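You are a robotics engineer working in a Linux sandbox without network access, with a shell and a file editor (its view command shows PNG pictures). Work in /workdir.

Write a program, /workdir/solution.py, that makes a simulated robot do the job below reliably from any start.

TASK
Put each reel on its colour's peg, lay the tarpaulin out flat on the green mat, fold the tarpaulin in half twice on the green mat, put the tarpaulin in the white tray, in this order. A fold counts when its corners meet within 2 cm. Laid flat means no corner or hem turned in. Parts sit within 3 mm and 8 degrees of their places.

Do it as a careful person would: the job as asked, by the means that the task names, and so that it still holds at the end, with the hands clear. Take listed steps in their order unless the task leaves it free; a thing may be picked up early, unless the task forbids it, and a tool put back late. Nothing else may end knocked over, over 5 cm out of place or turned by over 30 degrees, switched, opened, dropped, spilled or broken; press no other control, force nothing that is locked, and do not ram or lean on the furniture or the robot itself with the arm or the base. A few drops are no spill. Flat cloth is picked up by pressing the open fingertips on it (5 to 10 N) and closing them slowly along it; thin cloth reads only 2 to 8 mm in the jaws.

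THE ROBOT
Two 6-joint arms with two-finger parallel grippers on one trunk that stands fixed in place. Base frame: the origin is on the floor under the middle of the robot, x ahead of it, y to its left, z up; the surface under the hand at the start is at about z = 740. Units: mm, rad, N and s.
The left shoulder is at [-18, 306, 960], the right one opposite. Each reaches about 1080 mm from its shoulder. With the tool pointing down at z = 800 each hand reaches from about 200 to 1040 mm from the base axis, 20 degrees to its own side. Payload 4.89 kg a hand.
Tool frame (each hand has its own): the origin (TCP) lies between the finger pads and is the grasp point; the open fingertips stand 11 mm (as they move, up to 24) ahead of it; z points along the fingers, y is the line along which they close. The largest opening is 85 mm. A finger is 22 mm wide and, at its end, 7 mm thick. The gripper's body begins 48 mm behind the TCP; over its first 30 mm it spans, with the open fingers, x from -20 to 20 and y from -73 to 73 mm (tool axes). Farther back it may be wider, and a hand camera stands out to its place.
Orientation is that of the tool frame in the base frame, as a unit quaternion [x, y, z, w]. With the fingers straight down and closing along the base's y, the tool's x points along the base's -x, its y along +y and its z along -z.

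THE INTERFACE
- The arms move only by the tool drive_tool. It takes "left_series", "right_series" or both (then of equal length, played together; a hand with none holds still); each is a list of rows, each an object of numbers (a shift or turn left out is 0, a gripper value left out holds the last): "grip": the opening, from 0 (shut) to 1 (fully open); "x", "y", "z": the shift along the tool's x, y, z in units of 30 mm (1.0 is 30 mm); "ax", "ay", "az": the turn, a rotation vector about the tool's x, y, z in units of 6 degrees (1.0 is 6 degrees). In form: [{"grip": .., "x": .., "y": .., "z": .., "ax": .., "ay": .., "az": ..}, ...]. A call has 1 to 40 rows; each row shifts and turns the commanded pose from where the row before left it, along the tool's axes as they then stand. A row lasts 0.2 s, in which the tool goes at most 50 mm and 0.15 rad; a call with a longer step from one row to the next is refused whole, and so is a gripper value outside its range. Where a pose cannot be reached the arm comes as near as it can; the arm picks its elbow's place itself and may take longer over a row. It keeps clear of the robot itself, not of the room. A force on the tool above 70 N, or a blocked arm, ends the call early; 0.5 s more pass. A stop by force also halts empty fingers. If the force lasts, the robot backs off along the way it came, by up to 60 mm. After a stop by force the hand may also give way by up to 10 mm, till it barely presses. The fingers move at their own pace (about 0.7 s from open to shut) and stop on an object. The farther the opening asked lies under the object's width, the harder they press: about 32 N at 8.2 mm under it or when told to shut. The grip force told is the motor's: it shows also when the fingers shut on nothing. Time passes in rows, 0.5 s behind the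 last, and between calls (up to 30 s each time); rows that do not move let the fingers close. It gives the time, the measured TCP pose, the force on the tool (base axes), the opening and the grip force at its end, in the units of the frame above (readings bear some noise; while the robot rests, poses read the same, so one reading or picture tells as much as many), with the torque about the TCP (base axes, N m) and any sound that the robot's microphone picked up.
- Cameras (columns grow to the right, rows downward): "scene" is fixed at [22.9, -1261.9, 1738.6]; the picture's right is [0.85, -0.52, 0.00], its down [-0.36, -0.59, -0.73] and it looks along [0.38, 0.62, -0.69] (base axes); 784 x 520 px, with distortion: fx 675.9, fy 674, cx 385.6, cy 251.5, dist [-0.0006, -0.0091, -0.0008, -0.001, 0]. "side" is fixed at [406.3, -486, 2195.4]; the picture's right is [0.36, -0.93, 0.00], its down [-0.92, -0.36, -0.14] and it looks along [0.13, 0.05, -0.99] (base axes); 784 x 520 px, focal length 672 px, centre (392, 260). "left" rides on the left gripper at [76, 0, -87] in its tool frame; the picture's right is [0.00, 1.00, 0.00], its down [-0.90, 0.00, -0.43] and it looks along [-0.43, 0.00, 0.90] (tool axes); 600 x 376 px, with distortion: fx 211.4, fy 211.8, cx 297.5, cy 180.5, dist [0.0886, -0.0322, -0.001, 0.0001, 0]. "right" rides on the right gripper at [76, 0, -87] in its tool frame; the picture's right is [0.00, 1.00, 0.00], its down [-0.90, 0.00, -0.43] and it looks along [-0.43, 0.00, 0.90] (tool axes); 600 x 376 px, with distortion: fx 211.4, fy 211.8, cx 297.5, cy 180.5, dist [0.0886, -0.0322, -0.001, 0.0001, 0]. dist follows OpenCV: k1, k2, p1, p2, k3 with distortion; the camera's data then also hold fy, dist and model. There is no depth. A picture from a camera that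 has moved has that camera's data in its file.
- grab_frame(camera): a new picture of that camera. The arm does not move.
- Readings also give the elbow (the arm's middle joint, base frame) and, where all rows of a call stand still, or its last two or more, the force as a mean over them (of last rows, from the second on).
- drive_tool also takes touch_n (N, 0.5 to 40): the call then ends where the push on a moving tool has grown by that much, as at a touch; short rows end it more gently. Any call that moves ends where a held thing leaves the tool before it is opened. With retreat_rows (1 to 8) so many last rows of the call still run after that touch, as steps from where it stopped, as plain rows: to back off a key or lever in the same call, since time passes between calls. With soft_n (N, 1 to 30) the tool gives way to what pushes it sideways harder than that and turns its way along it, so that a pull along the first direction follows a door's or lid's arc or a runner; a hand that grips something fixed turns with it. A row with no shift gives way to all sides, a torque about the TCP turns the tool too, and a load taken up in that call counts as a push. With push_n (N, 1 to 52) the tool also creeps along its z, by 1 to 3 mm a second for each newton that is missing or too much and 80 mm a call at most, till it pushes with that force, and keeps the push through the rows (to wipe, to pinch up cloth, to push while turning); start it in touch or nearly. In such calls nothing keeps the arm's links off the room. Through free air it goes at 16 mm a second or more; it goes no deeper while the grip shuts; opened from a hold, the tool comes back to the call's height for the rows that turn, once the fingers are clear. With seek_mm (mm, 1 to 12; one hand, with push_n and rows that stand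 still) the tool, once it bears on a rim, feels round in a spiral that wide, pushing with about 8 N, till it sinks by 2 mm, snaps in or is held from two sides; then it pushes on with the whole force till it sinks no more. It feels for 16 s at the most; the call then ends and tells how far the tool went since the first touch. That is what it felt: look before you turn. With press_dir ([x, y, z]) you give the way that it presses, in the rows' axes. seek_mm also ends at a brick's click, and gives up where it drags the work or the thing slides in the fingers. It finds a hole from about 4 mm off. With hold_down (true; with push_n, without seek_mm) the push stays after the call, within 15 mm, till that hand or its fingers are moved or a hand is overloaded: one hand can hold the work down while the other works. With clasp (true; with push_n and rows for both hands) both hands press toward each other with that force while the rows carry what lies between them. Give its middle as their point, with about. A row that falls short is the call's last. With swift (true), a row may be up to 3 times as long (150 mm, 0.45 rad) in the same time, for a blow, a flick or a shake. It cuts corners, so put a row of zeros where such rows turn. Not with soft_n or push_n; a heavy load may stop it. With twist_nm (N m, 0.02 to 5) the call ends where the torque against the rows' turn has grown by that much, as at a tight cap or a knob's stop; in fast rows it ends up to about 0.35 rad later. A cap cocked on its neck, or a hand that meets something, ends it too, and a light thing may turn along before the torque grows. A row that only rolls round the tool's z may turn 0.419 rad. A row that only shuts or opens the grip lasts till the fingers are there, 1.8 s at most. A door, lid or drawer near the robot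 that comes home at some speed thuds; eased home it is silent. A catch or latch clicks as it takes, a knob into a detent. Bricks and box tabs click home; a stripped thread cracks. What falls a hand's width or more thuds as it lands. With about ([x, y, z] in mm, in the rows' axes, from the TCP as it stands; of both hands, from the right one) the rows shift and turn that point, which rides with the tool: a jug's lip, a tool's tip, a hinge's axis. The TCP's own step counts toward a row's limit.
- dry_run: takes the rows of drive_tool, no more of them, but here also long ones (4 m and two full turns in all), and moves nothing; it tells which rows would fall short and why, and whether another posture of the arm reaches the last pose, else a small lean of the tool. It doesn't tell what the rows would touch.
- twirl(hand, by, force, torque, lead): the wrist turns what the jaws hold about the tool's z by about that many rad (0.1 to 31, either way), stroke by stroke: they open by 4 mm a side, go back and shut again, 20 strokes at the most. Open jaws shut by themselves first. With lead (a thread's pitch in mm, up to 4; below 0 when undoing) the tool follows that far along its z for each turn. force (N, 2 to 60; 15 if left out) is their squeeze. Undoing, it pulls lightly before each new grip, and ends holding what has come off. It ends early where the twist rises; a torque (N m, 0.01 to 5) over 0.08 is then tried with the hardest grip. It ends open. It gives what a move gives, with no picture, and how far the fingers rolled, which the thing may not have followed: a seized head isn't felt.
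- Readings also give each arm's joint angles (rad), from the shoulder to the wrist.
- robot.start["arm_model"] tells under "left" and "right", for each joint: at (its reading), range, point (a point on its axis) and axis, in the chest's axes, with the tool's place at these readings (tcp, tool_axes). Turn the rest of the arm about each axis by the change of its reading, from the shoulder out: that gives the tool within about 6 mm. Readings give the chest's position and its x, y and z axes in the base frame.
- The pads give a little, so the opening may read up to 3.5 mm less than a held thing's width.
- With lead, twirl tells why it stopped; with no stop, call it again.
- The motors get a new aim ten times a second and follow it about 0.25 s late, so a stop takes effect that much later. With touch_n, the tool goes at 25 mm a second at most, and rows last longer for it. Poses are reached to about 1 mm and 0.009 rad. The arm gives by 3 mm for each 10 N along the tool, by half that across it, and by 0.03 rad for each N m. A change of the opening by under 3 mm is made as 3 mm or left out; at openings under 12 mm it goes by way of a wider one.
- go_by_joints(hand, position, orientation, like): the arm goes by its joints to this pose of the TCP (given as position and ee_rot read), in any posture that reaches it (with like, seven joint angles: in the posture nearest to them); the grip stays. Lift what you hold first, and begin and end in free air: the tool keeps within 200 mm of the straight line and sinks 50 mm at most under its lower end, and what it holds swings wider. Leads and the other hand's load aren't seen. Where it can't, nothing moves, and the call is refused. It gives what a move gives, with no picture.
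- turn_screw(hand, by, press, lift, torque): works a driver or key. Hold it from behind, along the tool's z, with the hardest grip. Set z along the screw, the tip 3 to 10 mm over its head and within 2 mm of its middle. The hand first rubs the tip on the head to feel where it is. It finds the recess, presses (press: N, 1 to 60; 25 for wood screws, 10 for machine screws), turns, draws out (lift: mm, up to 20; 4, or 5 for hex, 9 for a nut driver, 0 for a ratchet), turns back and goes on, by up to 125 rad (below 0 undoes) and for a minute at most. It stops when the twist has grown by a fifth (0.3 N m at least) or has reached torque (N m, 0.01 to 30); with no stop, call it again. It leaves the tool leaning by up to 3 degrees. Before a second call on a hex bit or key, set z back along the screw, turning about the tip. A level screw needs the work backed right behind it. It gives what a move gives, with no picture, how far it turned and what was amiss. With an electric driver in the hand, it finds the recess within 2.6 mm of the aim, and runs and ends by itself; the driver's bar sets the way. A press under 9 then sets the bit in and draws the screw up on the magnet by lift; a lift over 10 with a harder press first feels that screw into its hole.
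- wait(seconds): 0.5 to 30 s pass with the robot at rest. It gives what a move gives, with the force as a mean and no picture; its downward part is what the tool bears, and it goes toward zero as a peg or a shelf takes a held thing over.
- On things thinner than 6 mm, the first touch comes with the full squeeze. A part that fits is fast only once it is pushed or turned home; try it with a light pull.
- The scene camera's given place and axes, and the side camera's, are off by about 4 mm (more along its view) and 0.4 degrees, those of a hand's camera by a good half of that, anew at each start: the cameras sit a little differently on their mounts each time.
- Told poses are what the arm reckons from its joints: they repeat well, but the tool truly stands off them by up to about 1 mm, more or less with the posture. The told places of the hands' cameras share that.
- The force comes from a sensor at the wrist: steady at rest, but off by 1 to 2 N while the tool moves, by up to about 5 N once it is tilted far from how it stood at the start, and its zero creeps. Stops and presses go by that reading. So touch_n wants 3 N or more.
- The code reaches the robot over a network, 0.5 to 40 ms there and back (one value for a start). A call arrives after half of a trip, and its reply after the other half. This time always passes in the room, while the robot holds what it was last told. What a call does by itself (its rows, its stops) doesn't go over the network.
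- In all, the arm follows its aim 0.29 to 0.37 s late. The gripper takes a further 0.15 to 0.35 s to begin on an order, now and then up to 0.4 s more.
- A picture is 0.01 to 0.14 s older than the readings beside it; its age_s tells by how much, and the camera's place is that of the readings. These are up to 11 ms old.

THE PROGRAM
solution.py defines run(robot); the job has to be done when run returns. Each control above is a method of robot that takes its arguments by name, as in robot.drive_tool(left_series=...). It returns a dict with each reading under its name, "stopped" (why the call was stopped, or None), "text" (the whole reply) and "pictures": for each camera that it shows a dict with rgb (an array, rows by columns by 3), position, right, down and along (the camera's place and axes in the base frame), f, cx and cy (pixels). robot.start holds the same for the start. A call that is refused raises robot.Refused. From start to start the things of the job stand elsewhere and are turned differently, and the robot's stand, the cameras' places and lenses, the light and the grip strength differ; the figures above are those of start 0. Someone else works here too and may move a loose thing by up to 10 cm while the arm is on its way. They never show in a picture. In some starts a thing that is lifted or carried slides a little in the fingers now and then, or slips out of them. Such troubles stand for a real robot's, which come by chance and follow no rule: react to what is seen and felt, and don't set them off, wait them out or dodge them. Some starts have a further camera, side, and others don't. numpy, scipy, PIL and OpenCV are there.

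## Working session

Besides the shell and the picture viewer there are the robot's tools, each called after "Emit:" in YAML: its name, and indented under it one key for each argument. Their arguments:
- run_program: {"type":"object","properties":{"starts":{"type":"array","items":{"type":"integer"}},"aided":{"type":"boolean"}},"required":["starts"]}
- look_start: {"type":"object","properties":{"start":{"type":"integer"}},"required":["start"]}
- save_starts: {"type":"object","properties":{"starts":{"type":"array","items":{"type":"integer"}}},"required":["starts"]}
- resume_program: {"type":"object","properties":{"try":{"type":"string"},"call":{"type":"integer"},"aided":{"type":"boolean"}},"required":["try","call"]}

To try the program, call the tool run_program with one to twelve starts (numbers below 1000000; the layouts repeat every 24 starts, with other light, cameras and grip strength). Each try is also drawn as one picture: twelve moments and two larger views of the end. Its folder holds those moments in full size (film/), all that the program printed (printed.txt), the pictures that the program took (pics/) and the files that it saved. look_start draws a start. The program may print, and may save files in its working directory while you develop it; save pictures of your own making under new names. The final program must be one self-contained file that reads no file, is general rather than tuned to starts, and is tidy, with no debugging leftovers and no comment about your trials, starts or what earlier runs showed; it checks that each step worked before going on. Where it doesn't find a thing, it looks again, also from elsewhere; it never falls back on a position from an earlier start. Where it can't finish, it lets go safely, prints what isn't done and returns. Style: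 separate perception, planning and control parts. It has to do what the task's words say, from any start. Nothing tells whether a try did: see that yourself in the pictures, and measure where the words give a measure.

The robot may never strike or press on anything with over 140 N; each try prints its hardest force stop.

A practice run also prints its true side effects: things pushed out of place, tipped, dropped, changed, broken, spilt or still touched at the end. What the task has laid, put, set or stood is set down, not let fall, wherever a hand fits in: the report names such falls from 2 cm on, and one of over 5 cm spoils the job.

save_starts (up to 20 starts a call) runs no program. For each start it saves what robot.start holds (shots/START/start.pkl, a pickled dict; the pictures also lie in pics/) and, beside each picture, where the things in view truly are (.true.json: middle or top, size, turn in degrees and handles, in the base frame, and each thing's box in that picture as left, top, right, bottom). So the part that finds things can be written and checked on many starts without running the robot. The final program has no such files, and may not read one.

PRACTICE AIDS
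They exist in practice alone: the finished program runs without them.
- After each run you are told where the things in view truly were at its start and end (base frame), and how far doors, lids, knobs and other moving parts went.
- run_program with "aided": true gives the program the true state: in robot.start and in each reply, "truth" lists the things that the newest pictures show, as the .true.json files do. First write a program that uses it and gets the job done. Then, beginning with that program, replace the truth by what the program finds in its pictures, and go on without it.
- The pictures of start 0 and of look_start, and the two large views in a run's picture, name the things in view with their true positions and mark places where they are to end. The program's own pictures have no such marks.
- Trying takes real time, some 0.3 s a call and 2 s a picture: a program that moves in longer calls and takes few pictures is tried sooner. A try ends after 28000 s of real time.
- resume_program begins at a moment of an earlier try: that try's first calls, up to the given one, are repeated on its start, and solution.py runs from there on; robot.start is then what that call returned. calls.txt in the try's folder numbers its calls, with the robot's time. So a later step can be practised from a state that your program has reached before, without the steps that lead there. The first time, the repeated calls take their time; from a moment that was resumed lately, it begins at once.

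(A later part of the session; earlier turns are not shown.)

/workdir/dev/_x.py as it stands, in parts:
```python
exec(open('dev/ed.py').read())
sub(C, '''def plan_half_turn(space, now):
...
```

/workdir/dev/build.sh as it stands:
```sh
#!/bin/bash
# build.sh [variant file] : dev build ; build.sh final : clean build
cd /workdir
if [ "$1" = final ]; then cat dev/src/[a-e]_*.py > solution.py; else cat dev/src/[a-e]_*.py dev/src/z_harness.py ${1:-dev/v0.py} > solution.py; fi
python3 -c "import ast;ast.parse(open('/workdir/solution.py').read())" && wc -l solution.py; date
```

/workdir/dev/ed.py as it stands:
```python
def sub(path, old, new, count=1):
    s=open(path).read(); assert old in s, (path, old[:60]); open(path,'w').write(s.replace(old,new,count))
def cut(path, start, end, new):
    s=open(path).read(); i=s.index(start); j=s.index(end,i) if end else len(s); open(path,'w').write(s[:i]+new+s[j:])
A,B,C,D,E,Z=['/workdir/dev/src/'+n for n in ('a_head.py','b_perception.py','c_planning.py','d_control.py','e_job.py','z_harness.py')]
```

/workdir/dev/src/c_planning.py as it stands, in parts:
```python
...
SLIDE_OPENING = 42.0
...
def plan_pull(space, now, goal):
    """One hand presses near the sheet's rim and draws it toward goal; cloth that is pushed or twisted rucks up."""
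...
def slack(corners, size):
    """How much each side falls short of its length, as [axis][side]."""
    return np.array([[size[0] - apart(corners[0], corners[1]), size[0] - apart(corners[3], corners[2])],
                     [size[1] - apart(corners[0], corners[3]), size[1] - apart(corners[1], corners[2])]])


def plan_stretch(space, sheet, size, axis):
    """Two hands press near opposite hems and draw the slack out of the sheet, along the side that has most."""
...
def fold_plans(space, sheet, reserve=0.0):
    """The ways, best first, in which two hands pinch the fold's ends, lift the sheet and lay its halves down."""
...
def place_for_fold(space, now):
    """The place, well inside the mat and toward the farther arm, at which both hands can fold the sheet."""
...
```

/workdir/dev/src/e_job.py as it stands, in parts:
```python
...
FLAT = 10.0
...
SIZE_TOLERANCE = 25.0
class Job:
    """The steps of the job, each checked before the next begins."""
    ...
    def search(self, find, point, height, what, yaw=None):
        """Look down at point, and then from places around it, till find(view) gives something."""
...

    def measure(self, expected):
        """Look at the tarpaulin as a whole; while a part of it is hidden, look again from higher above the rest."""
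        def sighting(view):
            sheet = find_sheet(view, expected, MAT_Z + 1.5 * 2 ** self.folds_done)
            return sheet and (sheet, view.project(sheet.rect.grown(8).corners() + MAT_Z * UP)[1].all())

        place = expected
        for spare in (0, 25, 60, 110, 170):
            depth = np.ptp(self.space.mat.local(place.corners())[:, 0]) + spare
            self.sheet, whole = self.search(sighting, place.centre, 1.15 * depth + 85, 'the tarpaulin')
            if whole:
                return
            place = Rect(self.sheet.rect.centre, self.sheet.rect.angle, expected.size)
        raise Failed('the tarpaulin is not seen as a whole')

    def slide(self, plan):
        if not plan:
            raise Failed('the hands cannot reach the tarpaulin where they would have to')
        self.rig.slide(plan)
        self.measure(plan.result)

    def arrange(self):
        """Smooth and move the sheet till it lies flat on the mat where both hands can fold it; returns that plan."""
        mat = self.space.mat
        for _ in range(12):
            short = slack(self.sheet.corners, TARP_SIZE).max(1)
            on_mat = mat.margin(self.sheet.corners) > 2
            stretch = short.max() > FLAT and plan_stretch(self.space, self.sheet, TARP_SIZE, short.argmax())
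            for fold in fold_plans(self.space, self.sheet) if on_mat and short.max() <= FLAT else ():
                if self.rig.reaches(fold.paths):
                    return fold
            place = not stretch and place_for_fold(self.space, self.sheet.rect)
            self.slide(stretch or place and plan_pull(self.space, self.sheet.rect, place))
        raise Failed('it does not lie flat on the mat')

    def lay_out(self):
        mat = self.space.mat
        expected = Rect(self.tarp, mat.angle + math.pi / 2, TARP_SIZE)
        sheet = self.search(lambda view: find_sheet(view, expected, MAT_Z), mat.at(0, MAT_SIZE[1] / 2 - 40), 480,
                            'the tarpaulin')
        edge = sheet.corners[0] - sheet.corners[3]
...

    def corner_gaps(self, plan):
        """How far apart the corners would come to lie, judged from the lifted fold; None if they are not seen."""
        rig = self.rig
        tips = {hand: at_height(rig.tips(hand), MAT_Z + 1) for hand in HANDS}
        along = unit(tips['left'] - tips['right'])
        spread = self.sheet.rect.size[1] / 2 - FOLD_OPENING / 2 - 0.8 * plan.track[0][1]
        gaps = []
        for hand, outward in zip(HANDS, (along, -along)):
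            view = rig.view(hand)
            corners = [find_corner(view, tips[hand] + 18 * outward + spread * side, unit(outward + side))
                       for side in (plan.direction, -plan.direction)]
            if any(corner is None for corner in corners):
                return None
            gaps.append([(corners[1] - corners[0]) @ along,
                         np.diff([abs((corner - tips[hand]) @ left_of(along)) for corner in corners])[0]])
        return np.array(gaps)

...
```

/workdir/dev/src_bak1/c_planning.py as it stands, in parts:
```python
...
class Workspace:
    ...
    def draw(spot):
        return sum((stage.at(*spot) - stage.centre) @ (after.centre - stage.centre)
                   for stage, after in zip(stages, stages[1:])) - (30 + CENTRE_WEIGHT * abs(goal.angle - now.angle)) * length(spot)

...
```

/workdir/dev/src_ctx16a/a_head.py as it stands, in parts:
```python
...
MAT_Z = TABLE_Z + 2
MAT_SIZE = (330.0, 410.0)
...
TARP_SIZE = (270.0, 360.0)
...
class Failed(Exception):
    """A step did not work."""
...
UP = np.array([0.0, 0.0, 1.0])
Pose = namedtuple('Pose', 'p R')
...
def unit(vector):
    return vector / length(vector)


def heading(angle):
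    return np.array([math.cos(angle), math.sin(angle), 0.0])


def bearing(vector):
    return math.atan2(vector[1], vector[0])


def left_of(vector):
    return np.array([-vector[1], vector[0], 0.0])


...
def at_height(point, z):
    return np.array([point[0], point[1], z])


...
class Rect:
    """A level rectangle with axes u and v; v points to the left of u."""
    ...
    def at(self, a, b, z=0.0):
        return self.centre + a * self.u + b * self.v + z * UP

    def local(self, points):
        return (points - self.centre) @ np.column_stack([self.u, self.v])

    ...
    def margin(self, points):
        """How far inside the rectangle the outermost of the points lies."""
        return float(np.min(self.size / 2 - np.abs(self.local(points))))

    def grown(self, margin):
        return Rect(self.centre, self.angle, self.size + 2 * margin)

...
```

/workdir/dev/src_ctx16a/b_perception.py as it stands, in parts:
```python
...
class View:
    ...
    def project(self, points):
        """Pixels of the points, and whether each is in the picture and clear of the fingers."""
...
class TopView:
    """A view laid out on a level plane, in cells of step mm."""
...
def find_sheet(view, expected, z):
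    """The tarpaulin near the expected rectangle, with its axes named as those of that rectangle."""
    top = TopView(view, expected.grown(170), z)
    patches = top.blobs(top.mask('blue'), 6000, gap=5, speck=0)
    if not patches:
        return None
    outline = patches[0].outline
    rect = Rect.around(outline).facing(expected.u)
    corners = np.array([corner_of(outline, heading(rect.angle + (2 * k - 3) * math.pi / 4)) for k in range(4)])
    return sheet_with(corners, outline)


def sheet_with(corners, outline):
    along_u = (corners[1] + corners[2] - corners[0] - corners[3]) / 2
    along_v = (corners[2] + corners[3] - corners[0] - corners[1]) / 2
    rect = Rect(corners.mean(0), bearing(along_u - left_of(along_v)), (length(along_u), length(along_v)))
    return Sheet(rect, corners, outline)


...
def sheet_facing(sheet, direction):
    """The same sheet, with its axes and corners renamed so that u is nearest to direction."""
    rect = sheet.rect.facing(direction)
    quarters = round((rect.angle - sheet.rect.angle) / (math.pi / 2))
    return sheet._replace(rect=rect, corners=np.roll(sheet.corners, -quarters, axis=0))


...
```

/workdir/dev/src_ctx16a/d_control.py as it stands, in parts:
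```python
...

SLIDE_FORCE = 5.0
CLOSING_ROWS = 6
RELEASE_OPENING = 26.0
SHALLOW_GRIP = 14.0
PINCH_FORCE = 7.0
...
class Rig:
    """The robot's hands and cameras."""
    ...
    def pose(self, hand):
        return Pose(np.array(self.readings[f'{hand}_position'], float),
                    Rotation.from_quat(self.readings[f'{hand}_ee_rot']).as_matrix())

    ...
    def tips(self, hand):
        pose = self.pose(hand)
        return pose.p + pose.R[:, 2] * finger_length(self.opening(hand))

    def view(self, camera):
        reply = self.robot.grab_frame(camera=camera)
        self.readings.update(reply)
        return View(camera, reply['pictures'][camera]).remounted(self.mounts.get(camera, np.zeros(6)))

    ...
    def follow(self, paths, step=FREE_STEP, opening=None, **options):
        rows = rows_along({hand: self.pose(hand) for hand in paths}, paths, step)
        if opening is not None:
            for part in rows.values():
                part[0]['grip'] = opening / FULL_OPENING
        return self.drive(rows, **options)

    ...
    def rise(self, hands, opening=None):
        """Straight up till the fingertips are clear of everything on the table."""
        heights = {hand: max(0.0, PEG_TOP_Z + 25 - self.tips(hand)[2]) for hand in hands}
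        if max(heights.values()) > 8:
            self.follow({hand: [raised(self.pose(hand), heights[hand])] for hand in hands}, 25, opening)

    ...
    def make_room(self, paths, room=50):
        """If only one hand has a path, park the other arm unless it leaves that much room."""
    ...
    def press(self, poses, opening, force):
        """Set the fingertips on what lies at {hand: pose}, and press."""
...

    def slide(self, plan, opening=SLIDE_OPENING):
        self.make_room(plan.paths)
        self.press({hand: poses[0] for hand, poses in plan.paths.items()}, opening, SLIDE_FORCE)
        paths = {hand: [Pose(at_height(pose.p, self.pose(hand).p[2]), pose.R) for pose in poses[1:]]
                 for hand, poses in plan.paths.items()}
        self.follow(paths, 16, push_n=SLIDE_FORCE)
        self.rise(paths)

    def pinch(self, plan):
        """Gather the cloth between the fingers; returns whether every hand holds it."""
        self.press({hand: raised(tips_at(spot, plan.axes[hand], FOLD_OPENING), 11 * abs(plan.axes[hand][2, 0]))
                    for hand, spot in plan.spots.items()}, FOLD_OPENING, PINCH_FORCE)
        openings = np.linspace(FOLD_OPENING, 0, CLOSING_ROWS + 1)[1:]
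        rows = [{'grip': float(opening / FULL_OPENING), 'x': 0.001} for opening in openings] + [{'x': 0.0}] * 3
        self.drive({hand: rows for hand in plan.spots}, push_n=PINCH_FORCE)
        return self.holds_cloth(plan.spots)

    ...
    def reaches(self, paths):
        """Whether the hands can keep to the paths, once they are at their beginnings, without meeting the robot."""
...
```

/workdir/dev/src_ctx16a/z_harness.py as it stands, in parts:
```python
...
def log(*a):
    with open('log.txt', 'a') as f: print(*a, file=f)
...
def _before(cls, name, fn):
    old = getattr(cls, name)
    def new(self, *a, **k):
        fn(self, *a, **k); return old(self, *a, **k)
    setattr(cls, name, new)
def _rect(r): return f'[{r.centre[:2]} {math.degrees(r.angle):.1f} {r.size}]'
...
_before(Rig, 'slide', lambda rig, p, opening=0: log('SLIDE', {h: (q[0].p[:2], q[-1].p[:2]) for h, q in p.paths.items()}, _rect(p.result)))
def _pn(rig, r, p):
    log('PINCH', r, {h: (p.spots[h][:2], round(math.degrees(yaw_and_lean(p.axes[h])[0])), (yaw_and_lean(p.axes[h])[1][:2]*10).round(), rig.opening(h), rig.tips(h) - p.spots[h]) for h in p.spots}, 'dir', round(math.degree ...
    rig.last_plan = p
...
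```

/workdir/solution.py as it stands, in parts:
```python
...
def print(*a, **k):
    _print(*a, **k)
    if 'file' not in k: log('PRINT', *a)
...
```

```bash
cd /workdir && python3 - <<'E'
exec(open('dev/ed.py').read())
cut(D,"    def slide(self, plan, opening=SLIDE_OPENING):","    def pinch(self, plan):",'''    def draw(self, paths, **options):
        """Keep pressing and follow the paths at the present height; returns why that was stopped, or None."""
        level = {hand: [Pose(at_height(pose.p, self.pose(hand).p[2]), pose.R) for pose in poses]
                 for hand, poses in paths.items()}
        return self.follow(level, 16, push_n=SLIDE_FORCE, **options)

    def slide(self, plan, opening=SLIDE_OPENING):
        self.make_room(plan.paths)
        self.press({hand: poses[0] for hand, poses in plan.paths.items()}, opening, SLIDE_FORCE)
        self.draw({hand: poses[1:] for hand, poses in plan.paths.items()})
        self.rise(plan.paths)

    def pull(self, plan):
        """Slide with one hand, gently till the fingertips are on the mat; if they catch on its rim, step over it."""
        (hand, (start, *poses)), = plan.paths.items()
        self.make_room(plan.paths)
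        self.press({hand: start}, SLIDE_OPENING, SLIDE_FORCE)
        while poses and self.space.mat.margin(self.tips(hand)) < SLIDE_OPENING / 2 + 9:
            goal = poses.pop(0)
            step = STEP_OVER * heading(bearing(goal.p - self.pose(hand).p))
            if self.draw({hand: [goal]}, touch_n=CATCH_FORCE):
                caught = self.pose(hand)
                self.rise([hand])
                self.press({hand: Pose(at_height(caught.p + step, goal.p[2]), caught.R)}, SLIDE_OPENING, SLIDE_FORCE)
        self.draw({hand: poses})
        self.rise([hand])

''')
sub(D,"SLIDE_FORCE = 5.0\n","SLIDE_FORCE = 5.0\nCATCH_FORCE = 15.0\nSTEP_OVER = 9.0\n")
cut(E,"    def measure(self, expected):","    def corner_gaps(self, plan):",'''    def measure(self, expected):
        """Look at the tarpaulin as a whole; while a part of it is hidden, look again from higher above the rest."""
        def sighting(view):
            sheet = find_sheet(view, expected, MAT_Z + 1.5 * 2 ** self.folds_done)
            return sheet and (view, sheet)

        for spare in (0, 25, 60, 110, 170):
            depth = np.ptp(self.space.mat.local(expected.corners())[:, 0]) + spare
            view, self.sheet = self.search(sighting, expected.centre, 1.15 * depth + 85, 'the tarpaulin')
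            if is_whole(view, expected, self.sheet):
                return
            expected = Rect(self.sheet.rect.centre, self.sheet.rect.angle, expected.size)
        raise Failed('the tarpaulin is not seen as a whole')

    def slide(self, plan):
        if not plan:
            raise Failed('the hands cannot reach the tarpaulin where they would have to')
        self.rig.slide(plan)
        self.measure(plan.result)

    def pull(self, now):
        """Draw the flat sheet from the rectangle now toward a place where it can be folded."""
        place = place_for_fold(self.space, now)
        plan = place and plan_pull(self.space, now, place)
        if not plan:
            raise Failed('no hand can draw the tarpaulin to a place where both can fold it')
        self.rig.pull(plan)
        self.measure(plan.result)

    def arrange(self):
        """Smooth and move the sheet till it lies flat on the mat where both hands can fold it; returns that plan."""
        for _ in range(12):
            if self.sheet.rect.size[0] > TARP_SIZE[0] + SIZE_TOLERANCE:
                self.sheet = sheet_facing(self.sheet, self.sheet.rect.v)
            short = slack(self.sheet.corners, TARP_SIZE).max(1)
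            laid = short.max() <= FLAT and self.space.mat.margin(self.sheet.corners) > 2
            for fold in fold_plans(self.space, self.sheet) if laid else ():
                if self.rig.reaches(fold.paths):
                    return fold
            stretch = short.max() > FLAT and plan_stretch(self.space, self.sheet, TARP_SIZE, short.argmax())
            if stretch:
                self.slide(stretch)
            else:
                self.pull(self.sheet.rect)
        raise Failed('it does not lie flat on the mat')

    def lay_out(self):
        mat = self.space.mat
        expected = Rect(self.tarp, mat.angle + math.pi / 2, TARP_SIZE)
        sheet = self.search(lambda view: find_sheet(view, expected, MAT_Z), mat.at(0, MAT_SIZE[1] / 2 - 40), 480,
                            'the tarpaulin')
        inward = left_of(unit(sheet.corners[0] - sheet.corners[3]))
        self.pull(Rect((sheet.corners[0] + sheet.corners[3] + inward * TARP_SIZE[0]) / 2, bearing(inward), TARP_SIZE))
        self.arrange()

''')
sub(B,"top = TopView(view, expected.grown(170), z)","top = TopView(view, expected.grown(SHEET_SEARCH), z)")
sub(B,"def sheet_with(corners, outline):",'''def is_whole(view, expected, sheet):
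    """Whether the sheet that was found is cut off neither by the picture's rim nor by that of the search."""
    corners = sheet.rect.grown(8).corners()
    return view.project(corners + MAT_Z * UP)[1].all() and expected.margin(corners) > -SHEET_SEARCH


def sheet_with(corners, outline):''')
E
sed -n 1,32p dev/src/b_perception.py; grep -n "def drive" -A10 dev/src/d_control.py | head -14
```

```text
# ======================================================================
# Perception
# ======================================================================

Blob = namedtuple('Blob', 'centre area outline')
Tray = namedtuple('Tray', 'outline bay')
Sheet = namedtuple('Sheet', 'rect corners outline')


def greenness(rgb):
    return (rgb[..., 1] - np.maximum(rgb[..., 0], rgb[..., 2])) / rgb.max(-1)


class View:
    """One picture with the geometry of its camera."""

    def __init__(self, camera, picture):
        self.rgb = np.asarray(picture['rgb'], np.float32) / 255
        self.position = np.array(picture['position'], float)
        self.axes = np.array([picture['right'], picture['down'], picture['along']], float)
        self.matrix = np.array([[picture['f'], 0, picture['cx']],
                                [0, picture.get('fy', picture['f']), picture['cy']],
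                                [0, 0, 1]], float)
        self.distortion = np.array(picture.get('dist', np.zeros(5)), float)
        self.finger_slope = 0.12 if camera in HANDS else math.inf
        coarse = cv2.resize(self.rgb, None, fx=0.25, fy=0.25, interpolation=cv2.INTER_AREA) + 1e-3
        mat = coarse[greenness(coarse) > 0.12]
        self.mat_brightness = float(np.percentile(mat[:, 1], 65)) if len(mat) > 400 else 0.31
        self.mat_greenness = float(np.median(greenness(mat))) if len(mat) > 400 else 0.28

    def remounted(self, mount):
        """This view with its camera shifted (mm) and turned (mrad) along its own axes."""
66:    def drive(self, rows, **options):
67-        """Play the rows; returns why they were stopped, or None."""
68-        for first in range(0, len(next(iter(rows.values()))), 40):
69-            series = {f'{hand}_series': part[first:first + 40] for hand, part in rows.items()}
70-            self.readings.update(self.robot.drive_tool(**series, **options))
71-            if self.readings['stopped']:
72-                return self.readings['stopped']
73-        return None
74-
75-    def follow(self, paths, step=FREE_STEP, opening=None, **options):
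76-        rows = rows_along({hand: self.pose(hand) for hand in paths}, paths, step)
```

```bash
cd /workdir && python3 - <<'E'
exec(open('dev/ed.py').read())
sub(B,"Blob = namedtuple('Blob'","SHEET_SEARCH = 170.0\n\nBlob = namedtuple('Blob'")
sub(Z,"def _pn(rig, r, p):","_before(Rig, 'pull', lambda rig, p: log('SLIDE pull', {h: (q[0].p[:2], q[-1].p[:2]) for h, q in p.paths.items()}, _rect(p.result)))\ndef _pn(rig, r, p):")
E
cat > dev/v_pull.py <<'E'
import os as _os
_n = int(_os.getcwd().split('start')[1])
def variant(k): return {}
_steps = Job.steps
Job.steps = lambda j: _steps(j)[:-3]
_pull = Rig.pull
_count = [0]
def _pull2(rig, plan):
    _count[0] += 1
    cut = {2425: 2, 2426: 5}.get(_n)
    if cut and _count[0] == 1: plan = plan._replace(paths={h: q[:cut] for h, q in plan.paths.items()})
    _pull(rig, plan)
Rig.pull = _pull2
E
dev/build.sh dev/v_pull.py
```

```text
2117 solution.py
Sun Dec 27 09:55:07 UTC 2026
```

Emit:
run_program:
  starts: [2431,2425,2426,2435,984,967]
  aided: true

```text
start 2431: the program ran to its end; ended at 174 s after 102 calls; force stops 0; side effects: none; picture: runs/076_start2431/film.png
truly, at the start (base frame, mm): red strap reel middle [814.0, 46.0, 755.0], turned 126.0 degrees; yellow strap reel middle [698.0, 188.0, 755.0], turned 93.0 degrees; green strap reel middle [709.0, 120.0, 755.0], turned 126.0 degrees; black strap reel middle [641.0, 100.0, 755.0], turned -12.0 degrees; tarpaulin middle [796.0, 516.0, 741.0], its own corners [[959.0, 640.0, 723.0], [620.0, 648.0, 740.0], [621.0, 378.0, 744.0], [980.0, 396.0, 741.0]], 100% lying open; green mat top [760.0, 190.0, 742.0], turned -90.0 degrees; white tray top [803.0, -145.0, 745.0], turned -90.0 degrees; white tray middle [765.0, -145.0, 758.0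], turned -90.0 degrees; spare servo middle [682.0, -305.0, 750.0], turned -82.0 degrees; bearing packet middle [790.0, -305.0, 749.0], turned -96.0 degrees; spares box left front ear middle [675.0, -387.0, 741.0], turned to -0.0 degrees (shut 90.0, open 0.0)
truly, at the end (base frame, mm): red strap reel middle [639.0, -70.0, 758.0], turned 128.0 degrees; yellow strap reel middle [639.0, -120.0, 758.0], turned 94.0 degrees; green strap reel middle [639.0, -169.0, 758.0], turned 127.0 degrees; black strap reel middle [639.0, -218.0, 758.0], turned 17.0 degrees; tarpaulin middle [742.0, 187.0, 743.0], its own corners [[893.0, 14.0, 743.0], [868.0, 369.0, 743.0], [598.0, 358.0, 744.0], [625.0, 0.0, 743.0]], 100% lying open; green mat top [760.0, 190.0, 742.0], turned -90.0 degrees; white tray top [802.0, -145.0, 745.0], turned -90.0 degrees; spare servo middle [682.0, -305.0, 750.0], turned -82.0 degrees; spares box inner wall middle [616.0, -500.0, 741.0], turned to -0.0 degrees (shut 90.0, open 0.0); spares box left front ear middle [675.0, -387.0, 741.0], turned to -0.0 degrees (shut 90.0, open 0.0); spares box wall top middle [645.0, -500.0, 741.0], turned to -0.0 degrees (shut 90.0, open 0.0); spares box front wall middle [675.0, -500.0, 741.0], turned to -0.0 degrees (shut 90.0, open 0.0); spares box left side middle [764.0, -387.0, 741.0], turned to -0.0 degrees (shut 90.0, open 0.0); bearing packet middle [790.0, -305.0, 749.0], turned -96.0 degrees; spares box middle [764.0, -500.0, 741.0], turned -90.0 degrees; spares box right front ear middle [675.0, -613.0, 741.0], turned to -0.0 degrees (shut 90.0, open 0.0)
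truly, parts that move: spares box left front ear turns from 90 (shut) to 0 (open) degrees: -0 at the start, -0 to -0 on the way, -0 at the end; spares box left side turns from 90 (shut) to 0 (open) degrees: -0 at the start, -0 to -0 on the way, -0 at the end; spares box inner wall turns from 90 (shut) to 0 (open) degrees: -0 at the start, -0 to -0 on the way, -0 at the end; spares box wall top turns from 90 (shut) to 0 (open) degrees: -0 at the start, -0 to -0 on the way, -0 at the end; spares box front wall turns from 90 (shut) to 0 (open) degrees: -0 at the start, -0 to -0 on the way, -0 at the end; spares box left back ear turns from 90 (shut) to 0 (open) degrees: 0 at the start, 0 to 0 on the way, 0 at the end; spares box left lid wing turns from 90 (shut) to 0 (open) degrees: 0 at the start, 0 to 0 on the way, 0 at the end; spares box right front ear turns from 90 (shut) to 0 (open) degrees: -0 at the start, -0 to -0 on the way, -0 at the end
Done.

start 2425: the program ran to its end; ended at 182 s after 104 calls; force stops 0; side effects: none; picture: runs/076_start2425/film.png
truly, at the start (base frame, mm): red strap reel middle [747.0, 151.0, 755.0], turned 56.0 degrees; yellow strap reel middle [865.0, 43.0, 755.0], turned 118.0 degrees; green strap reel middle [790.0, 273.0, 755.0], turned -120.0 degrees; black strap reel middle [780.0, 67.0, 755.0], turned -90.0 degrees; tarpaulin middle [736.0, 522.0, 741.0], its own corners [[909.0, 647.0, 710.0], [563.0, 647.0, 757.0], [560.0, 387.0, 742.0], [919.0, 401.0, 743.0]], 98% lying open; green mat top [760.0, 190.0, 742.0], turned -90.0 degrees; white tray top [803.0, -145.0, 745.0], turned -90.0 degrees; spare servo middle [682.0, -305.0, 750.0], turned -82.0 degrees; white tray middle [765.0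, -145.0, 758.0], turned -90.0 degrees; spares box left front ear middle [675.0, -387.0, 741.0], turned to -0.0 degrees (shut 90.0, open 0.0); bearing packet middle [790.0, -305.0, 749.0], turned -96.0 degrees; spares box left side middle [764.0, -387.0, 741.0], turned to -0.0 degrees (shut 90.0, open 0.0)
truly, at the end (base frame, mm): red strap reel middle [641.0, -71.0, 758.0], turned 55.0 degrees; yellow strap reel middle [640.0, -121.0, 758.0], turned 118.0 degrees; green strap reel middle [641.0, -170.0, 758.0], turned -120.0 degrees; black strap reel middle [641.0, -219.0, 758.0], turned -90.0 degrees; tarpaulin middle [748.0, 185.0, 743.0], its own corners [[890.0, 6.0, 743.0], [881.0, 360.0, 743.0], [614.0, 361.0, 744.0], [622.0, 4.0, 743.0]], 100% lying open; green mat top [760.0, 190.0, 742.0], turned -90.0 degrees; white tray top [803.0, -145.0, 745.0], turned -90.0 degrees; spare servo middle [682.0, -305.0, 750.0], turned -82.0 degrees; spares box inner wall middle [616.0, -500.0, 741.0], turned to -0.0 degrees (shut 90.0, open 0.0); spares box left front ear middle [675.0, -387.0, 741.0], turned to -0.0 degrees (shut 90.0, open 0.0); spares box wall top middle [645.0, -500.0, 741.0], turned to -0.0 degrees (shut 90.0, open 0.0); spares box front wall middle [675.0, -500.0, 741.0], turned to -0.0 degrees (shut 90.0, open 0.0); spares box left side middle [764.0, -387.0, 741.0], turned to -0.0 degrees (shut 90.0, open 0.0); bearing packet middle [790.0, -305.0, 749.0], turned -96.0 degrees; spares box right front ear middle [675.0, -613.0, 741.0], turned to -0.0 degrees (shut 90.0, open 0.0); spares box middle [764.0, -500.0, 741.0], turned -90.0 degrees
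truly, parts that move: spares box left front ear turns from 90 (shut) to 0 (open) degrees: -0 at the start, -0 to -0 on the way, -0 at the end; spares box left side turns from 90 (shut) to 0 (open) degrees: -0 at the start, -0 to -0 on the way, -0 at the end; spares box inner wall turns from 90 (shut) to 0 (open) degrees: -0 at the start, -0 to -0 on the way, -0 at the end; spares box wall top turns from 90 (shut) to 0 (open) degrees: -0 at the start, -0 to -0 on the way, -0 at the end; spares box front wall turns from 90 (shut) to 0 (open) degrees: -0 at the start, -0 to -0 on the way, -0 at the end; spares box left back ear turns from 90 (shut) to 0 (open) degrees: 0 at the start, 0 to 0 on the way, 0 at the end; spares box left lid wing turns from 90 (shut) to 0 (open) degrees: 0 at the start, 0 to 0 on the way, 0 at the end; spares box right front ear turns from 90 (shut) to 0 (open) degrees: -0 at the start, -0 to -0 on the way, -0 at the end
Done.

start 2426: the program ran to its end; ended at 200 s after 116 calls; force stops 0; side effects: none; picture: runs/076_start2426/film.png
truly, at the start (base frame, mm): red strap reel middle [742.0, 225.0, 755.0], turned -7.0 degrees; yellow strap reel middle [786.0, 170.0, 755.0], turned -126.0 degrees; green strap reel middle [670.0, 137.0, 755.0], turned -120.0 degrees; black strap reel middle [819.0, 83.0, 755.0], turned 10.0 degrees; tarpaulin middle [671.0, 569.0, 741.0], its own corners [[862.0, 699.0, 742.0], [511.0, 699.0, 743.0], [483.0, 449.0, 741.0], [843.0, 431.0, 743.0]], 100% lying open; green mat top [710.0, 240.0, 742.0], turned -90.0 degrees; white tray top [753.0, -95.0, 745.0], turned -90.0 degrees; white tray middle [715.0, -95.0, 758.0], turned -90.0 degrees; spare servo middle [632.0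, -255.0, 750.0], turned -82.0 degrees; bearing packet middle [740.0, -255.0, 749.0], turned -96.0 degrees
truly, at the end (base frame, mm): red strap reel middle [591.0, -22.0, 758.0], turned -8.0 degrees; yellow strap reel middle [591.0, -71.0, 758.0], turned -127.0 degrees; green strap reel middle [590.0, -119.0, 758.0], turned -120.0 degrees; black strap reel middle [591.0, -169.0, 758.0], turned 10.0 degrees; tarpaulin middle [686.0, 240.0, 743.0], its own corners [[832.0, 59.0, 743.0], [817.0, 415.0, 751.0], [549.0, 417.0, 744.0], [562.0, 59.0, 743.0]], 100% lying open; green mat top [710.0, 240.0, 742.0], turned -90.0 degrees; white tray top [753.0, -95.0, 745.0], turned -90.0 degrees; spare servo middle [632.0, -255.0, 750.0], turned -82.0 degrees; spares box left front ear middle [625.0, -337.0, 741.0], turned to -0.0 degrees (shut 90.0, open 0.0); spares box inner wall middle [566.0, -450.0, 741.0], turned to -0.0 degrees (shut 90.0, open 0.0); spares box wall top middle [595.0, -450.0, 741.0], turned to -0.0 degrees (shut 90.0, open 0.0); spares box front wall middle [625.0, -450.0, 741.0], turned to -0.0 degrees (shut 90.0, open 0.0); spares box left side middle [714.0, -337.0, 741.0], turned to -0.0 degrees (shut 90.0, open 0.0); bearing packet middle [740.0, -255.0, 749.0], turned -96.0 degrees; spares box middle [714.0, -450.0, 741.0], turned -90.0 degrees; spares box right front ear middle [625.0, -563.0, 741.0], turned to -0.0 degrees (shut 90.0, open 0.0)
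truly, parts that move: spares box left front ear turns from 90 (shut) to 0 (open) degrees: -0 at the start, -0 to -0 on the way, -0 at the end; spares box left side turns from 90 (shut) to 0 (open) degrees: -0 at the start, -0 to -0 on the way, -0 at the end; spares box inner wall turns from 90 (shut) to 0 (open) degrees: -0 at the start, -0 to -0 on the way, -0 at the end; spares box wall top turns from 90 (shut) to 0 (open) degrees: -0 at the start, -0 to -0 on the way, -0 at the end; spares box front wall turns from 90 (shut) to 0 (open) degrees: -0 at the start, -0 to -0 on the way, -0 at the end; spares box left back ear turns from 90 (shut) to 0 (open) degrees: 0 at the start, 0 to 0 on the way, 0 at the end; spares box left lid wing turns from 90 (shut) to 0 (open) degrees: 0 at the start, 0 to 0 on the way, 0 at the end; spares box right front ear turns from 90 (shut) to 0 (open) degrees: -0 at the start, -0 to -0 on the way, -0 at the end
The green reel: the fingers missed it.
Done.

start 2435: the program ran to its end; ended at 163 s after 93 calls; force stops 0; side effects: none; picture: runs/076_start2435/film.png
truly, at the start (base frame, mm): red strap reel middle [861.0, 227.0, 755.0], turned 114.0 degrees; yellow strap reel middle [831.0, 55.0, 755.0], turned -160.0 degrees; green strap reel middle [770.0, 235.0, 755.0], turned -39.0 degrees; black strap reel middle [821.0, 147.0, 755.0], turned 113.0 degrees; tarpaulin middle [860.0, 553.0, 741.0], its own corners [[1050.0, 689.0, 740.0], [690.0, 696.0, 736.0], [675.0, 426.0, 744.0], [1036.0, 419.0, 741.0]], 100% lying open; green mat top [810.0, 240.0, 742.0], turned -90.0 degrees; white tray top [853.0, -95.0, 745.0], turned -90.0 degrees; white tray middle [815.0, -95.0, 758.0], turned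 -90.0 degrees; spare servo middle [732.0, -255.0, 750.0], turned -82.0 degrees; bearing packet middle [840.0, -255.0, 749.0], turned -96.0 degrees; spares box left front ear middle [725.0, -337.0, 741.0], turned to -0.0 degrees (shut 90.0, open 0.0); spares box left side middle [814.0, -337.0, 741.0], turned to -0.0 degrees (shut 90.0, open 0.0); spares box left back ear middle [902.0, -337.0, 741.0], turned to 0.0 degrees (shut 90.0, open 0.0); spares box inner wall middle [666.0, -450.0, 741.0], turned to -0.0 degrees (shut 90.0, open 0.0); spares box wall top middle [695.0, -450.0, 741.0], turned to -0.0 degrees (shut 90.0, open 0.0); spares box front wall middle [725.0, -450.0, 741.0], turned to -0.0 degrees (shut 90.0, open 0.0)
truly, at the end (base frame, mm): red strap reel middle [689.0, -23.0, 758.0], turned 114.0 degrees; yellow strap reel middle [690.0, -71.0, 758.0], turned -161.0 degrees; green strap reel middle [691.0, -120.0, 758.0], turned -40.0 degrees; black strap reel middle [690.0, -170.0, 758.0], turned 112.0 degrees; tarpaulin middle [790.0, 234.0, 743.0], its own corners [[934.0, 50.0, 743.0], [925.0, 411.0, 743.0], [654.0, 412.0, 744.0], [665.0, 53.0, 743.0]], 100% lying open; green mat top [810.0, 240.0, 742.0], turned -90.0 degrees; white tray top [853.0, -95.0, 745.0], turned -90.0 degrees; spare servo middle [732.0, -255.0, 750.0], turned -82.0 degrees; spares box left front ear middle [725.0, -337.0, 741.0], turned to -0.0 degrees (shut 90.0, open 0.0); spares box inner wall middle [666.0, -450.0, 741.0], turned to -0.0 degrees (shut 90.0, open 0.0)
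truly, parts that move: spares box left front ear turns from 90 (shut) to 0 (open) degrees: -0 at the start, -0 to -0 on the way, -0 at the end; spares box left side turns from 90 (shut) to 0 (open) degrees: -0 at the start, -0 to -0 on the way, -0 at the end; spares box left back ear turns from 90 (shut) to 0 (open) degrees: 0 at the start, 0 to 0 on the way, 0 at the end; spares box inner wall turns from 90 (shut) to 0 (open) degrees: -0 at the start, -0 to -0 on the way, -0 at the end; spares box wall top turns from 90 (shut) to 0 (open) degrees: -0 at the start, -0 to -0 on the way, -0 at the end; spares box front wall turns from 90 (shut) to 0 (open) degrees: -0 at the start, -0 to -0 on the way, -0 at the end; spares box left lid wing turns from 90 (shut) to 0 (open) degrees: 0 at the start, 0 to 0 on the way, 0 at the end
Done.

start 984: the program ran to its end; ended at 171 s after 96 calls; force stops 0; side effects: none; picture: runs/076_start984/film.png
truly, at the start (base frame, mm): red strap reel middle [610.0, -623.0, 755.0], turned -151.0 degrees; yellow strap reel middle [541.0, -532.0, 755.0], turned -167.0 degrees; green strap reel middle [606.0, -323.0, 755.0], turned -153.0 degrees; black strap reel middle [485.0, -445.0, 755.0], turned 73.0 degrees; tarpaulin middle [882.0, -227.0, 741.0], its own corners [[1109.0, -261.0, 745.0], [856.0, -9.0, 743.0], [664.0, -189.0, 745.0], [917.0, -445.0, 741.0]], 100% lying open; green mat top [636.0, -438.0, 742.0], turned -135.0 degrees; white tray top [430.0, -706.0, 745.0], turned -135.0 degrees; white tray middle [403.0, -679.0, 758.0], turned -135.0 degrees; bearing packet middle [308.0, -810.0, 749.0], turned -141.0 degrees; spare servo middle [232.0, -733.0, 750.0], turned -127.0 degrees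; spares box left side middle [231.0, -849.0, 741.0], turned to -0.0 degrees (shut 90.0, open 0.0); spares box left back ear middle [293.0, -912.0, 741.0], turned to 0.0 degrees (shut 90.0, open 0.0); spares box left front ear middle [168.0, -786.0, 741.0], turned to -0.0 degrees (shut 90.0, open 0.0)
truly, at the end (base frame, mm): red strap reel middle [366.0, -538.0, 758.0], turned -151.0 degrees; yellow strap reel middle [331.0, -573.0, 758.0], turned -167.0 degrees; green strap reel middle [296.0, -609.0, 758.0], turned -153.0 degrees; black strap reel middle [261.0, -643.0, 758.0], turned 73.0 degrees; tarpaulin middle [624.0, -416.0, 743.0], its own corners [[593.0, -645.0, 743.0], [843.0, -389.0, 743.0], [659.0, -196.0, 744.0], [406.0, -452.0, 743.0]], 100% lying open; green mat top [636.0, -438.0, 742.0], turned -135.0 degrees; white tray top [429.0, -706.0, 745.0], turned -135.0 degrees; white tray middle [403.0, -679.0, 758.0], turned -135.0 degrees
truly, parts that move: spares box left side turns from 90 (shut) to 0 (open) degrees: -0 at the start, -0 to -0 on the way, -0 at the end; spares box left back ear turns from 90 (shut) to 0 (open) degrees: 0 at the start, 0 to 0 on the way, 0 at the end; spares box left front ear turns from 90 (shut) to 0 (open) degrees: -0 at the start, -0 to -0 on the way, -0 at the end; spares box inner wall turns from 90 (shut) to 0 (open) degrees: -0 at the start, -0 to -0 on the way, -0 at the end; spares box wall top turns from 90 (shut) to 0 (open) degrees: -0 at the start, -0 to -0 on the way, -0 at the end; spares box front wall turns from 90 (shut) to 0 (open) degrees: -0 at the start, -0 to -0 on the way, -0 at the end; spares box left lid wing turns from 90 (shut) to 0 (open) degrees: 0 at the start, 0 to 0 on the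 way, 0 at the end
Done.

start 967: the program ran to its end; ended at 172 s after 95 calls; force stops 0; side effects: none; picture: runs/076_start967/film.png
truly, at the start (base frame, mm): red strap reel middle [814.0, 46.0, 755.0], turned 126.0 degrees; yellow strap reel middle [698.0, 188.0, 755.0], turned 93.0 degrees; green strap reel middle [709.0, 120.0, 755.0], turned 126.0 degrees; black strap reel middle [641.0, 100.0, 755.0], turned -12.0 degrees; tarpaulin middle [796.0, 516.0, 741.0], its own corners [[959.0, 640.0, 723.0], [620.0, 648.0, 740.0], [621.0, 378.0, 744.0], [980.0, 396.0, 741.0]], 100% lying open; green mat top [760.0, 190.0, 742.0], turned -90.0 degrees; white tray top [803.0, -145.0, 745.0], turned -90.0 degrees; white tray middle [765.0, -145.0, 758.0], turned -90.0 degrees; spare servo middle [682.0, -305.0, 750.0], turned -82.0 degrees; bearing packet middle [790.0, -305.0, 749.0], turned -96.0 degrees; spares box left front ear middle [675.0, -387.0, 741.0], turned to -0.0 degrees (shut 90.0, open 0.0); spares box left side middle [764.0, -387.0, 741.0], turned to -0.0 degrees (shut 90.0, open 0.0)
truly, at the end (base frame, mm): red strap reel middle [641.0, -73.0, 758.0], turned 127.0 degrees; yellow strap reel middle [641.0, -122.0, 758.0], turned 93.0 degrees; green strap reel middle [640.0, -171.0, 758.0], turned 127.0 degrees; black strap reel middle [641.0, -220.0, 758.0], turned 18.0 degrees; tarpaulin middle [739.0, 180.0, 743.0], its own corners [[873.0, -6.0, 743.0], [881.0, 351.0, 743.0], [610.0, 363.0, 744.0], [609.0, 4.0, 743.0]], 100% lying open; green mat top [760.0, 190.0, 742.0], turned -90.0 degrees; white tray top [803.0, -145.0, 745.0], turned -90.0 degrees; spare servo middle [682.0, -305.0, 750.0],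 turned -82.0 degrees; spares box left front ear middle [675.0, -387.0, 741.0], turned to -0.0 degrees (shut 90.0, open 0.0); spares box inner wall middle [616.0, -500.0, 741.0], turned to -0.0 degrees (shut 90.0, open 0.0); spares box wall top middle [645.0, -500.0, 741.0], turned to -0.0 degrees (shut 90.0, open 0.0); spares box front wall middle [675.0, -500.0, 741.0], turned to -0.0 degrees (shut 90.0, open 0.0); spares box left side middle [764.0, -387.0, 741.0], turned to -0.0 degrees (shut 90.0, open 0.0); bearing packet middle [790.0, -305.0, 749.0], turned -96.0 degrees
truly, parts that move: spares box left front ear turns from 90 (shut) to 0 (open) degrees: -0 at the start, -0 to -0 on the way, -0 at the end; spares box left side turns from 90 (shut) to 0 (open) degrees: -0 at the start, -0 to -0 on the way, -0 at the end; spares box inner wall turns from 90 (shut) to 0 (open) degrees: -0 at the start, -0 to -0 on the way, -0 at the end; spares box wall top turns from 90 (shut) to 0 (open) degrees: -0 at the start, -0 to -0 on the way, -0 at the end; spares box front wall turns from 90 (shut) to 0 (open) degrees: -0 at the start, -0 to -0 on the way, -0 at the end; spares box left back ear turns from 90 (shut) to 0 (open) degrees: 0 at the start, 0 to 0 on the way, 0 at the end; spares box left lid wing turns from 90 (shut) to 0 (open) degrees: 0 at the start, 0 to 0 on the way, 0 at the end
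Done.
```

```bash
cd /workdir && for d in runs/076_*; do echo == $d; sed -n '/^SLIDE/,$p' $d/log.txt | grep -E "SLIDE|SHEET|STOP|touch_n|PRINT" | cut -c1-190; done
```

```text
== runs/076_start2425
SLIDE pull {'left': (array([879.6, 432.7]), array([904.6, 379.3]))} [[748.9 181.9] 0.0 [270. 360.]]
  #82 t142.0 r203 4 rows {'push_n': 5.0, 'touch_n': 15.0} ('l', [904.7, 379.2, 766.3], [-0.8, 0.8, 4.1], 42.0) 
SHEET 0 [[774.2 486.6] -5.8 [355.9 266.1]] exp [[748.9 181.9] 0.0 [270. 360.]] [[581, 370], [936, 339], [966, 602], [613, 636]]
SLIDE pull {'left': (array([907.3, 373.5]), array([649.9,  37.9]))} [[748.9 181.9] 0.0 [266.1 355.9]]
  #93 t159.2 r240 4 rows {'push_n': 5.0, 'touch_n': 15.0} ('l', [918.7, 320.0, 765.4], [-1.1, 1.4, 6.4], 42.9) 
  #94 t162.0 r251 4 rows {'push_n': 5.0, 'touch_n': 15.0} ('l', [922.9, 264.4, 765.8], [-0.3, 1.0, 5.2], 42.5) 
  #95 t164.8 r260 4 rows {'push_n': 5.0, 'touch_n': 15.0} ('l', [920.8, 209.0, 765.7], [0.1, 0.6, 4.0], 42.5) 
  #96 t167.5 r268 4 rows {'push_n': 5.0, 'touch_n': 15.0} ('l', [896.7, 161.9, 765.6], [0.9, 0.7, 4.4], 42.5) 
  #97 t170.2 r277 4 rows {'push_n': 5.0, 'touch_n': 15.0} ('l', [864.7, 118.1, 765.8], [0.6, 0.5, 3.5], 42.5) 
SHEET 0 [[752. 182.] 1.2 [269.4 356.8]] exp [[748.9 181.9] 0.0 [266.1 355.9]] [[622, 2], [892, 6], [881, 361], [613, 360]]
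PRINT Done.
== runs/076_start2426
SLIDE pull {'left': (array([822.4, 465.2]), array([861.9, 249.7]))} [[693.4 235.9] 0.1 [270. 360.]]
  #93 t158.3 r221 4 rows {'push_n': 5.0, 'touch_n': 15.0} ('l', [847.0, 415.8, 765.3], [-1.2, 0.9, 5.2], 42.0) 
  #94 t161.2 r229 4 rows {'push_n': 5.0, 'touch_n': 15.0} ('l', [865.5, 362.3, 765.4], [0.0, 0.9, 4.7], 42.0) 
  #95 t164.1 r242 4 rows {'push_n': 5.0, 'touch_n': 15.0} ('l', [880.4, 310.0, 764.9], [-0.7, 0.7, 3.6], 42.0) 
  #96 t167.3 r255 4 rows {'push_n': 5.0, 'touch_n': 15.0} ('l', [861.4, 249.3, 765.2], [1.1, 0.6, 5.5], 42.4) 
SHEET 0 [[773.7 414.6] -28.6 [358.8 270.6]] exp [[693.4 235.9] 0.1 [270. 360.]] [[547, 380], [867, 213], [998, 448], [683, 616]]
SLIDE pull {'left': (array([853. , 256.1]), array([592.2,  90.3]))} [[693.3 235.9] 0.1 [270.6 358.8]]
  #108 t185.2 r288 3 rows {'push_n': 5.0, 'touch_n': 15.0} ('l', [841.0, 224.0, 765.2], [0.9, 1.5, 4.4], 42.4) 
  #109 t187.3 r294 3 rows {'push_n': 5.0, 'touch_n': 15.0} ('l', [826.6, 190.8, 765.0], [0.1, 1.1, 4.9], 42.8) 
SHEET 0 [[692.5 238.5] 1.1 [271.7 358.1]] exp [[693.3 235.9] 0.1 [270.6 358.8]] [[564, 59], [833, 60], [823, 418], [550, 417]]
PRINT Done.
== runs/076_start2431
SLIDE pull {'left': (array([938.2, 420.9]), array([637.6,  38.9]))} [[743.  184.9] 0.0 [270. 360.]]
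  #86 t141.6 r205 5 rows {'push_n': 5.0, 'touch_n': 15.0} ('l', [939.4, 408.7, 766.0], [-0.1, 2.1, 1.0], 42.0) STOP stopped in row 3 (left hand): the force on the tool changed by as much as 
  #92 t152.7 r232 7 rows {'push_n': 5.0, 'touch_n': 15.0} ('l', [938.7, 295.2, 766.6], [0.1, 2.3, 7.3], 42.3) 
  #93 t156.0 r246 5 rows {'push_n': 5.0, 'touch_n': 15.0} ('l', [921.4, 232.9, 766.5], [-0.1, 2.0, 7.9], 42.7) 
  #94 t159.2 r258 4 rows {'push_n': 5.0, 'touch_n': 15.0} ('l', [890.4, 178.0, 766.9], [1.3, 1.5, 7.4], 42.3) 
  #95 t162.4 r267 5 rows {'push_n': 5.0, 'touch_n': 15.0} ('l', [847.9, 128.5, 766.3], [1.2, 1.1, 6.3], 42.7) 
SHEET 0 [[743.7 183.8] 3.6 [269.5 356. ]] exp [[743.  184.9] 0.0 [270. 360.]] [[623, -1], [892, 14], [865, 367], [595, 356]]
PRINT Done.
== runs/076_start2435
SLIDE pull {'left': (array([992.7, 453.2]), array([694.6,  94.3]))} [[795.5 235.9] 0.0 [270. 360.]]
  #83 t141.2 r208 4 rows {'push_n': 5.0, 'touch_n': 15.0} ('l', [994.5, 394.3, 764.6], [0.8, 1.2, 6.2], 41.5) 
  #84 t144.2 r216 4 rows {'push_n': 5.0, 'touch_n': 15.0} ('l', [984.6, 333.5, 764.9], [1.0, 0.8, 5.4], 41.9) 
  #85 t147.2 r224 4 rows {'push_n': 5.0, 'touch_n': 15.0} ('l', [965.7, 276.8, 766.9], [0.3, 0.8, 4.5], 41.2) 
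  #86 t150.1 r235 4 rows {'push_n': 5.0, 'touch_n': 15.0} ('l', [936.0, 228.7, 766.9], [0.6, 1.5, 4.4], 41.2) 
SHEET 0 [[793.8 231.5] 0.9 [269.  358.3]] exp [[795.5 235.9] 0.0 [270. 360.]] [[665, 53], [933, 52], [924, 410], [653, 411]]
PRINT Done.
== runs/076_start967
SLIDE pull {'left': (array([939.6, 427.4]), array([643.6,  41.9]))} [[744.5 187.9] 0.0 [270. 360.]]
  #84 t146.7 r212 5 rows {'push_n': 5.0, 'touch_n': 15.0} ('l', [945.5, 362.7, 763.9], [0.7, 1.6, 5.4], 42.4) 
  #85 t150.0 r221 5 rows {'push_n': 5.0, 'touch_n': 15.0} ('l', [940.9, 298.6, 763.9], [0.2, 1.0, 5.2], 42.8) 
  #86 t153.3 r232 5 rows {'push_n': 5.0, 'touch_n': 15.0} ('l', [924.6, 236.1, 765.8], [0.3, 1.7, 6.2], 41.6) 
  #87 t156.6 r245 4 rows {'push_n': 5.0, 'touch_n': 15.0} ('l', [892.8, 181.0, 765.9], [0.7, 1.6, 6.5], 42.0) 
  #88 t159.8 r257 4 rows {'push_n': 5.0, 'touch_n': 15.0} ('l', [851.6, 134.3, 766.1], [0.7, 1.1, 4.2], 41.6) 
SHEET 0 [[742.6 179.1] -1.6 [267.4 356.1]] exp [[744.5 187.9] 0.0 [270. 360.]] [[608, 6], [872, -4], [881, 351], [610, 363]]
PRINT Done.
== runs/076_start984
SLIDE pull {'right': (array([ 916.2, -396.3]), array([ 449.5, -448.3]))} [[ 624.1 -416.4] -45.0 [270. 360.]]
  #86 t149.3 r214 4 rows {'push_n': 5.0, 'touch_n': 15.0} ('r', [878.5, -441.3, 765.2], [1.1, 0.5, 5.7], 42.8) 
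  #87 t152.4 r223 4 rows {'push_n': 5.0, 'touch_n': 15.0} ('r', [830.3, -482.4, 765.5], [0.8, 0.8, 5.3], 42.4) 
  #88 t155.5 r233 4 rows {'push_n': 5.0, 'touch_n': 15.0} ('r', [779.1, -512.8, 765.5], [1.0, 0.7, 3.8], 42.0) 
  #89 t158.6 r247 4 rows {'push_n': 5.0, 'touch_n': 15.0} ('r', [721.3, -528.1, 765.5], [2.1, 0.4, 4.1], 42.0) 
SHEET 0 [[ 624.  -419.6] -44.9 [267.3 357.3]] exp [[ 624.1 -416.4] -45.0 [270. 360.]] [[406, -452], [593, -643], [841, -388], [656, -195]]
PRINT Done.
```

```bash
cd /workdir && dev/build.sh final && awk 'length>120' solution.py; python3 -m pyflakes solution.py 2>&1 | head; python3 - <<'E'
import re
s=open('/workdir/solution.py').read()
for n in set(re.findall(r'^([A-Z_]+) =',s,re.M))|set(re.findall(r'def (\w+)',s)):
    if len(re.findall(r'\b'+n+r'\b',s))<2: print('unused',n)
E
cp solution.py dev/final_077.py; rm -rf dev/src_ctx17a; cp -r dev/src dev/src_ctx17a
```

```text
2010 solution.py
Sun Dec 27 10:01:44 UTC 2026
python3.13: No module named pyflakes
unused run
```

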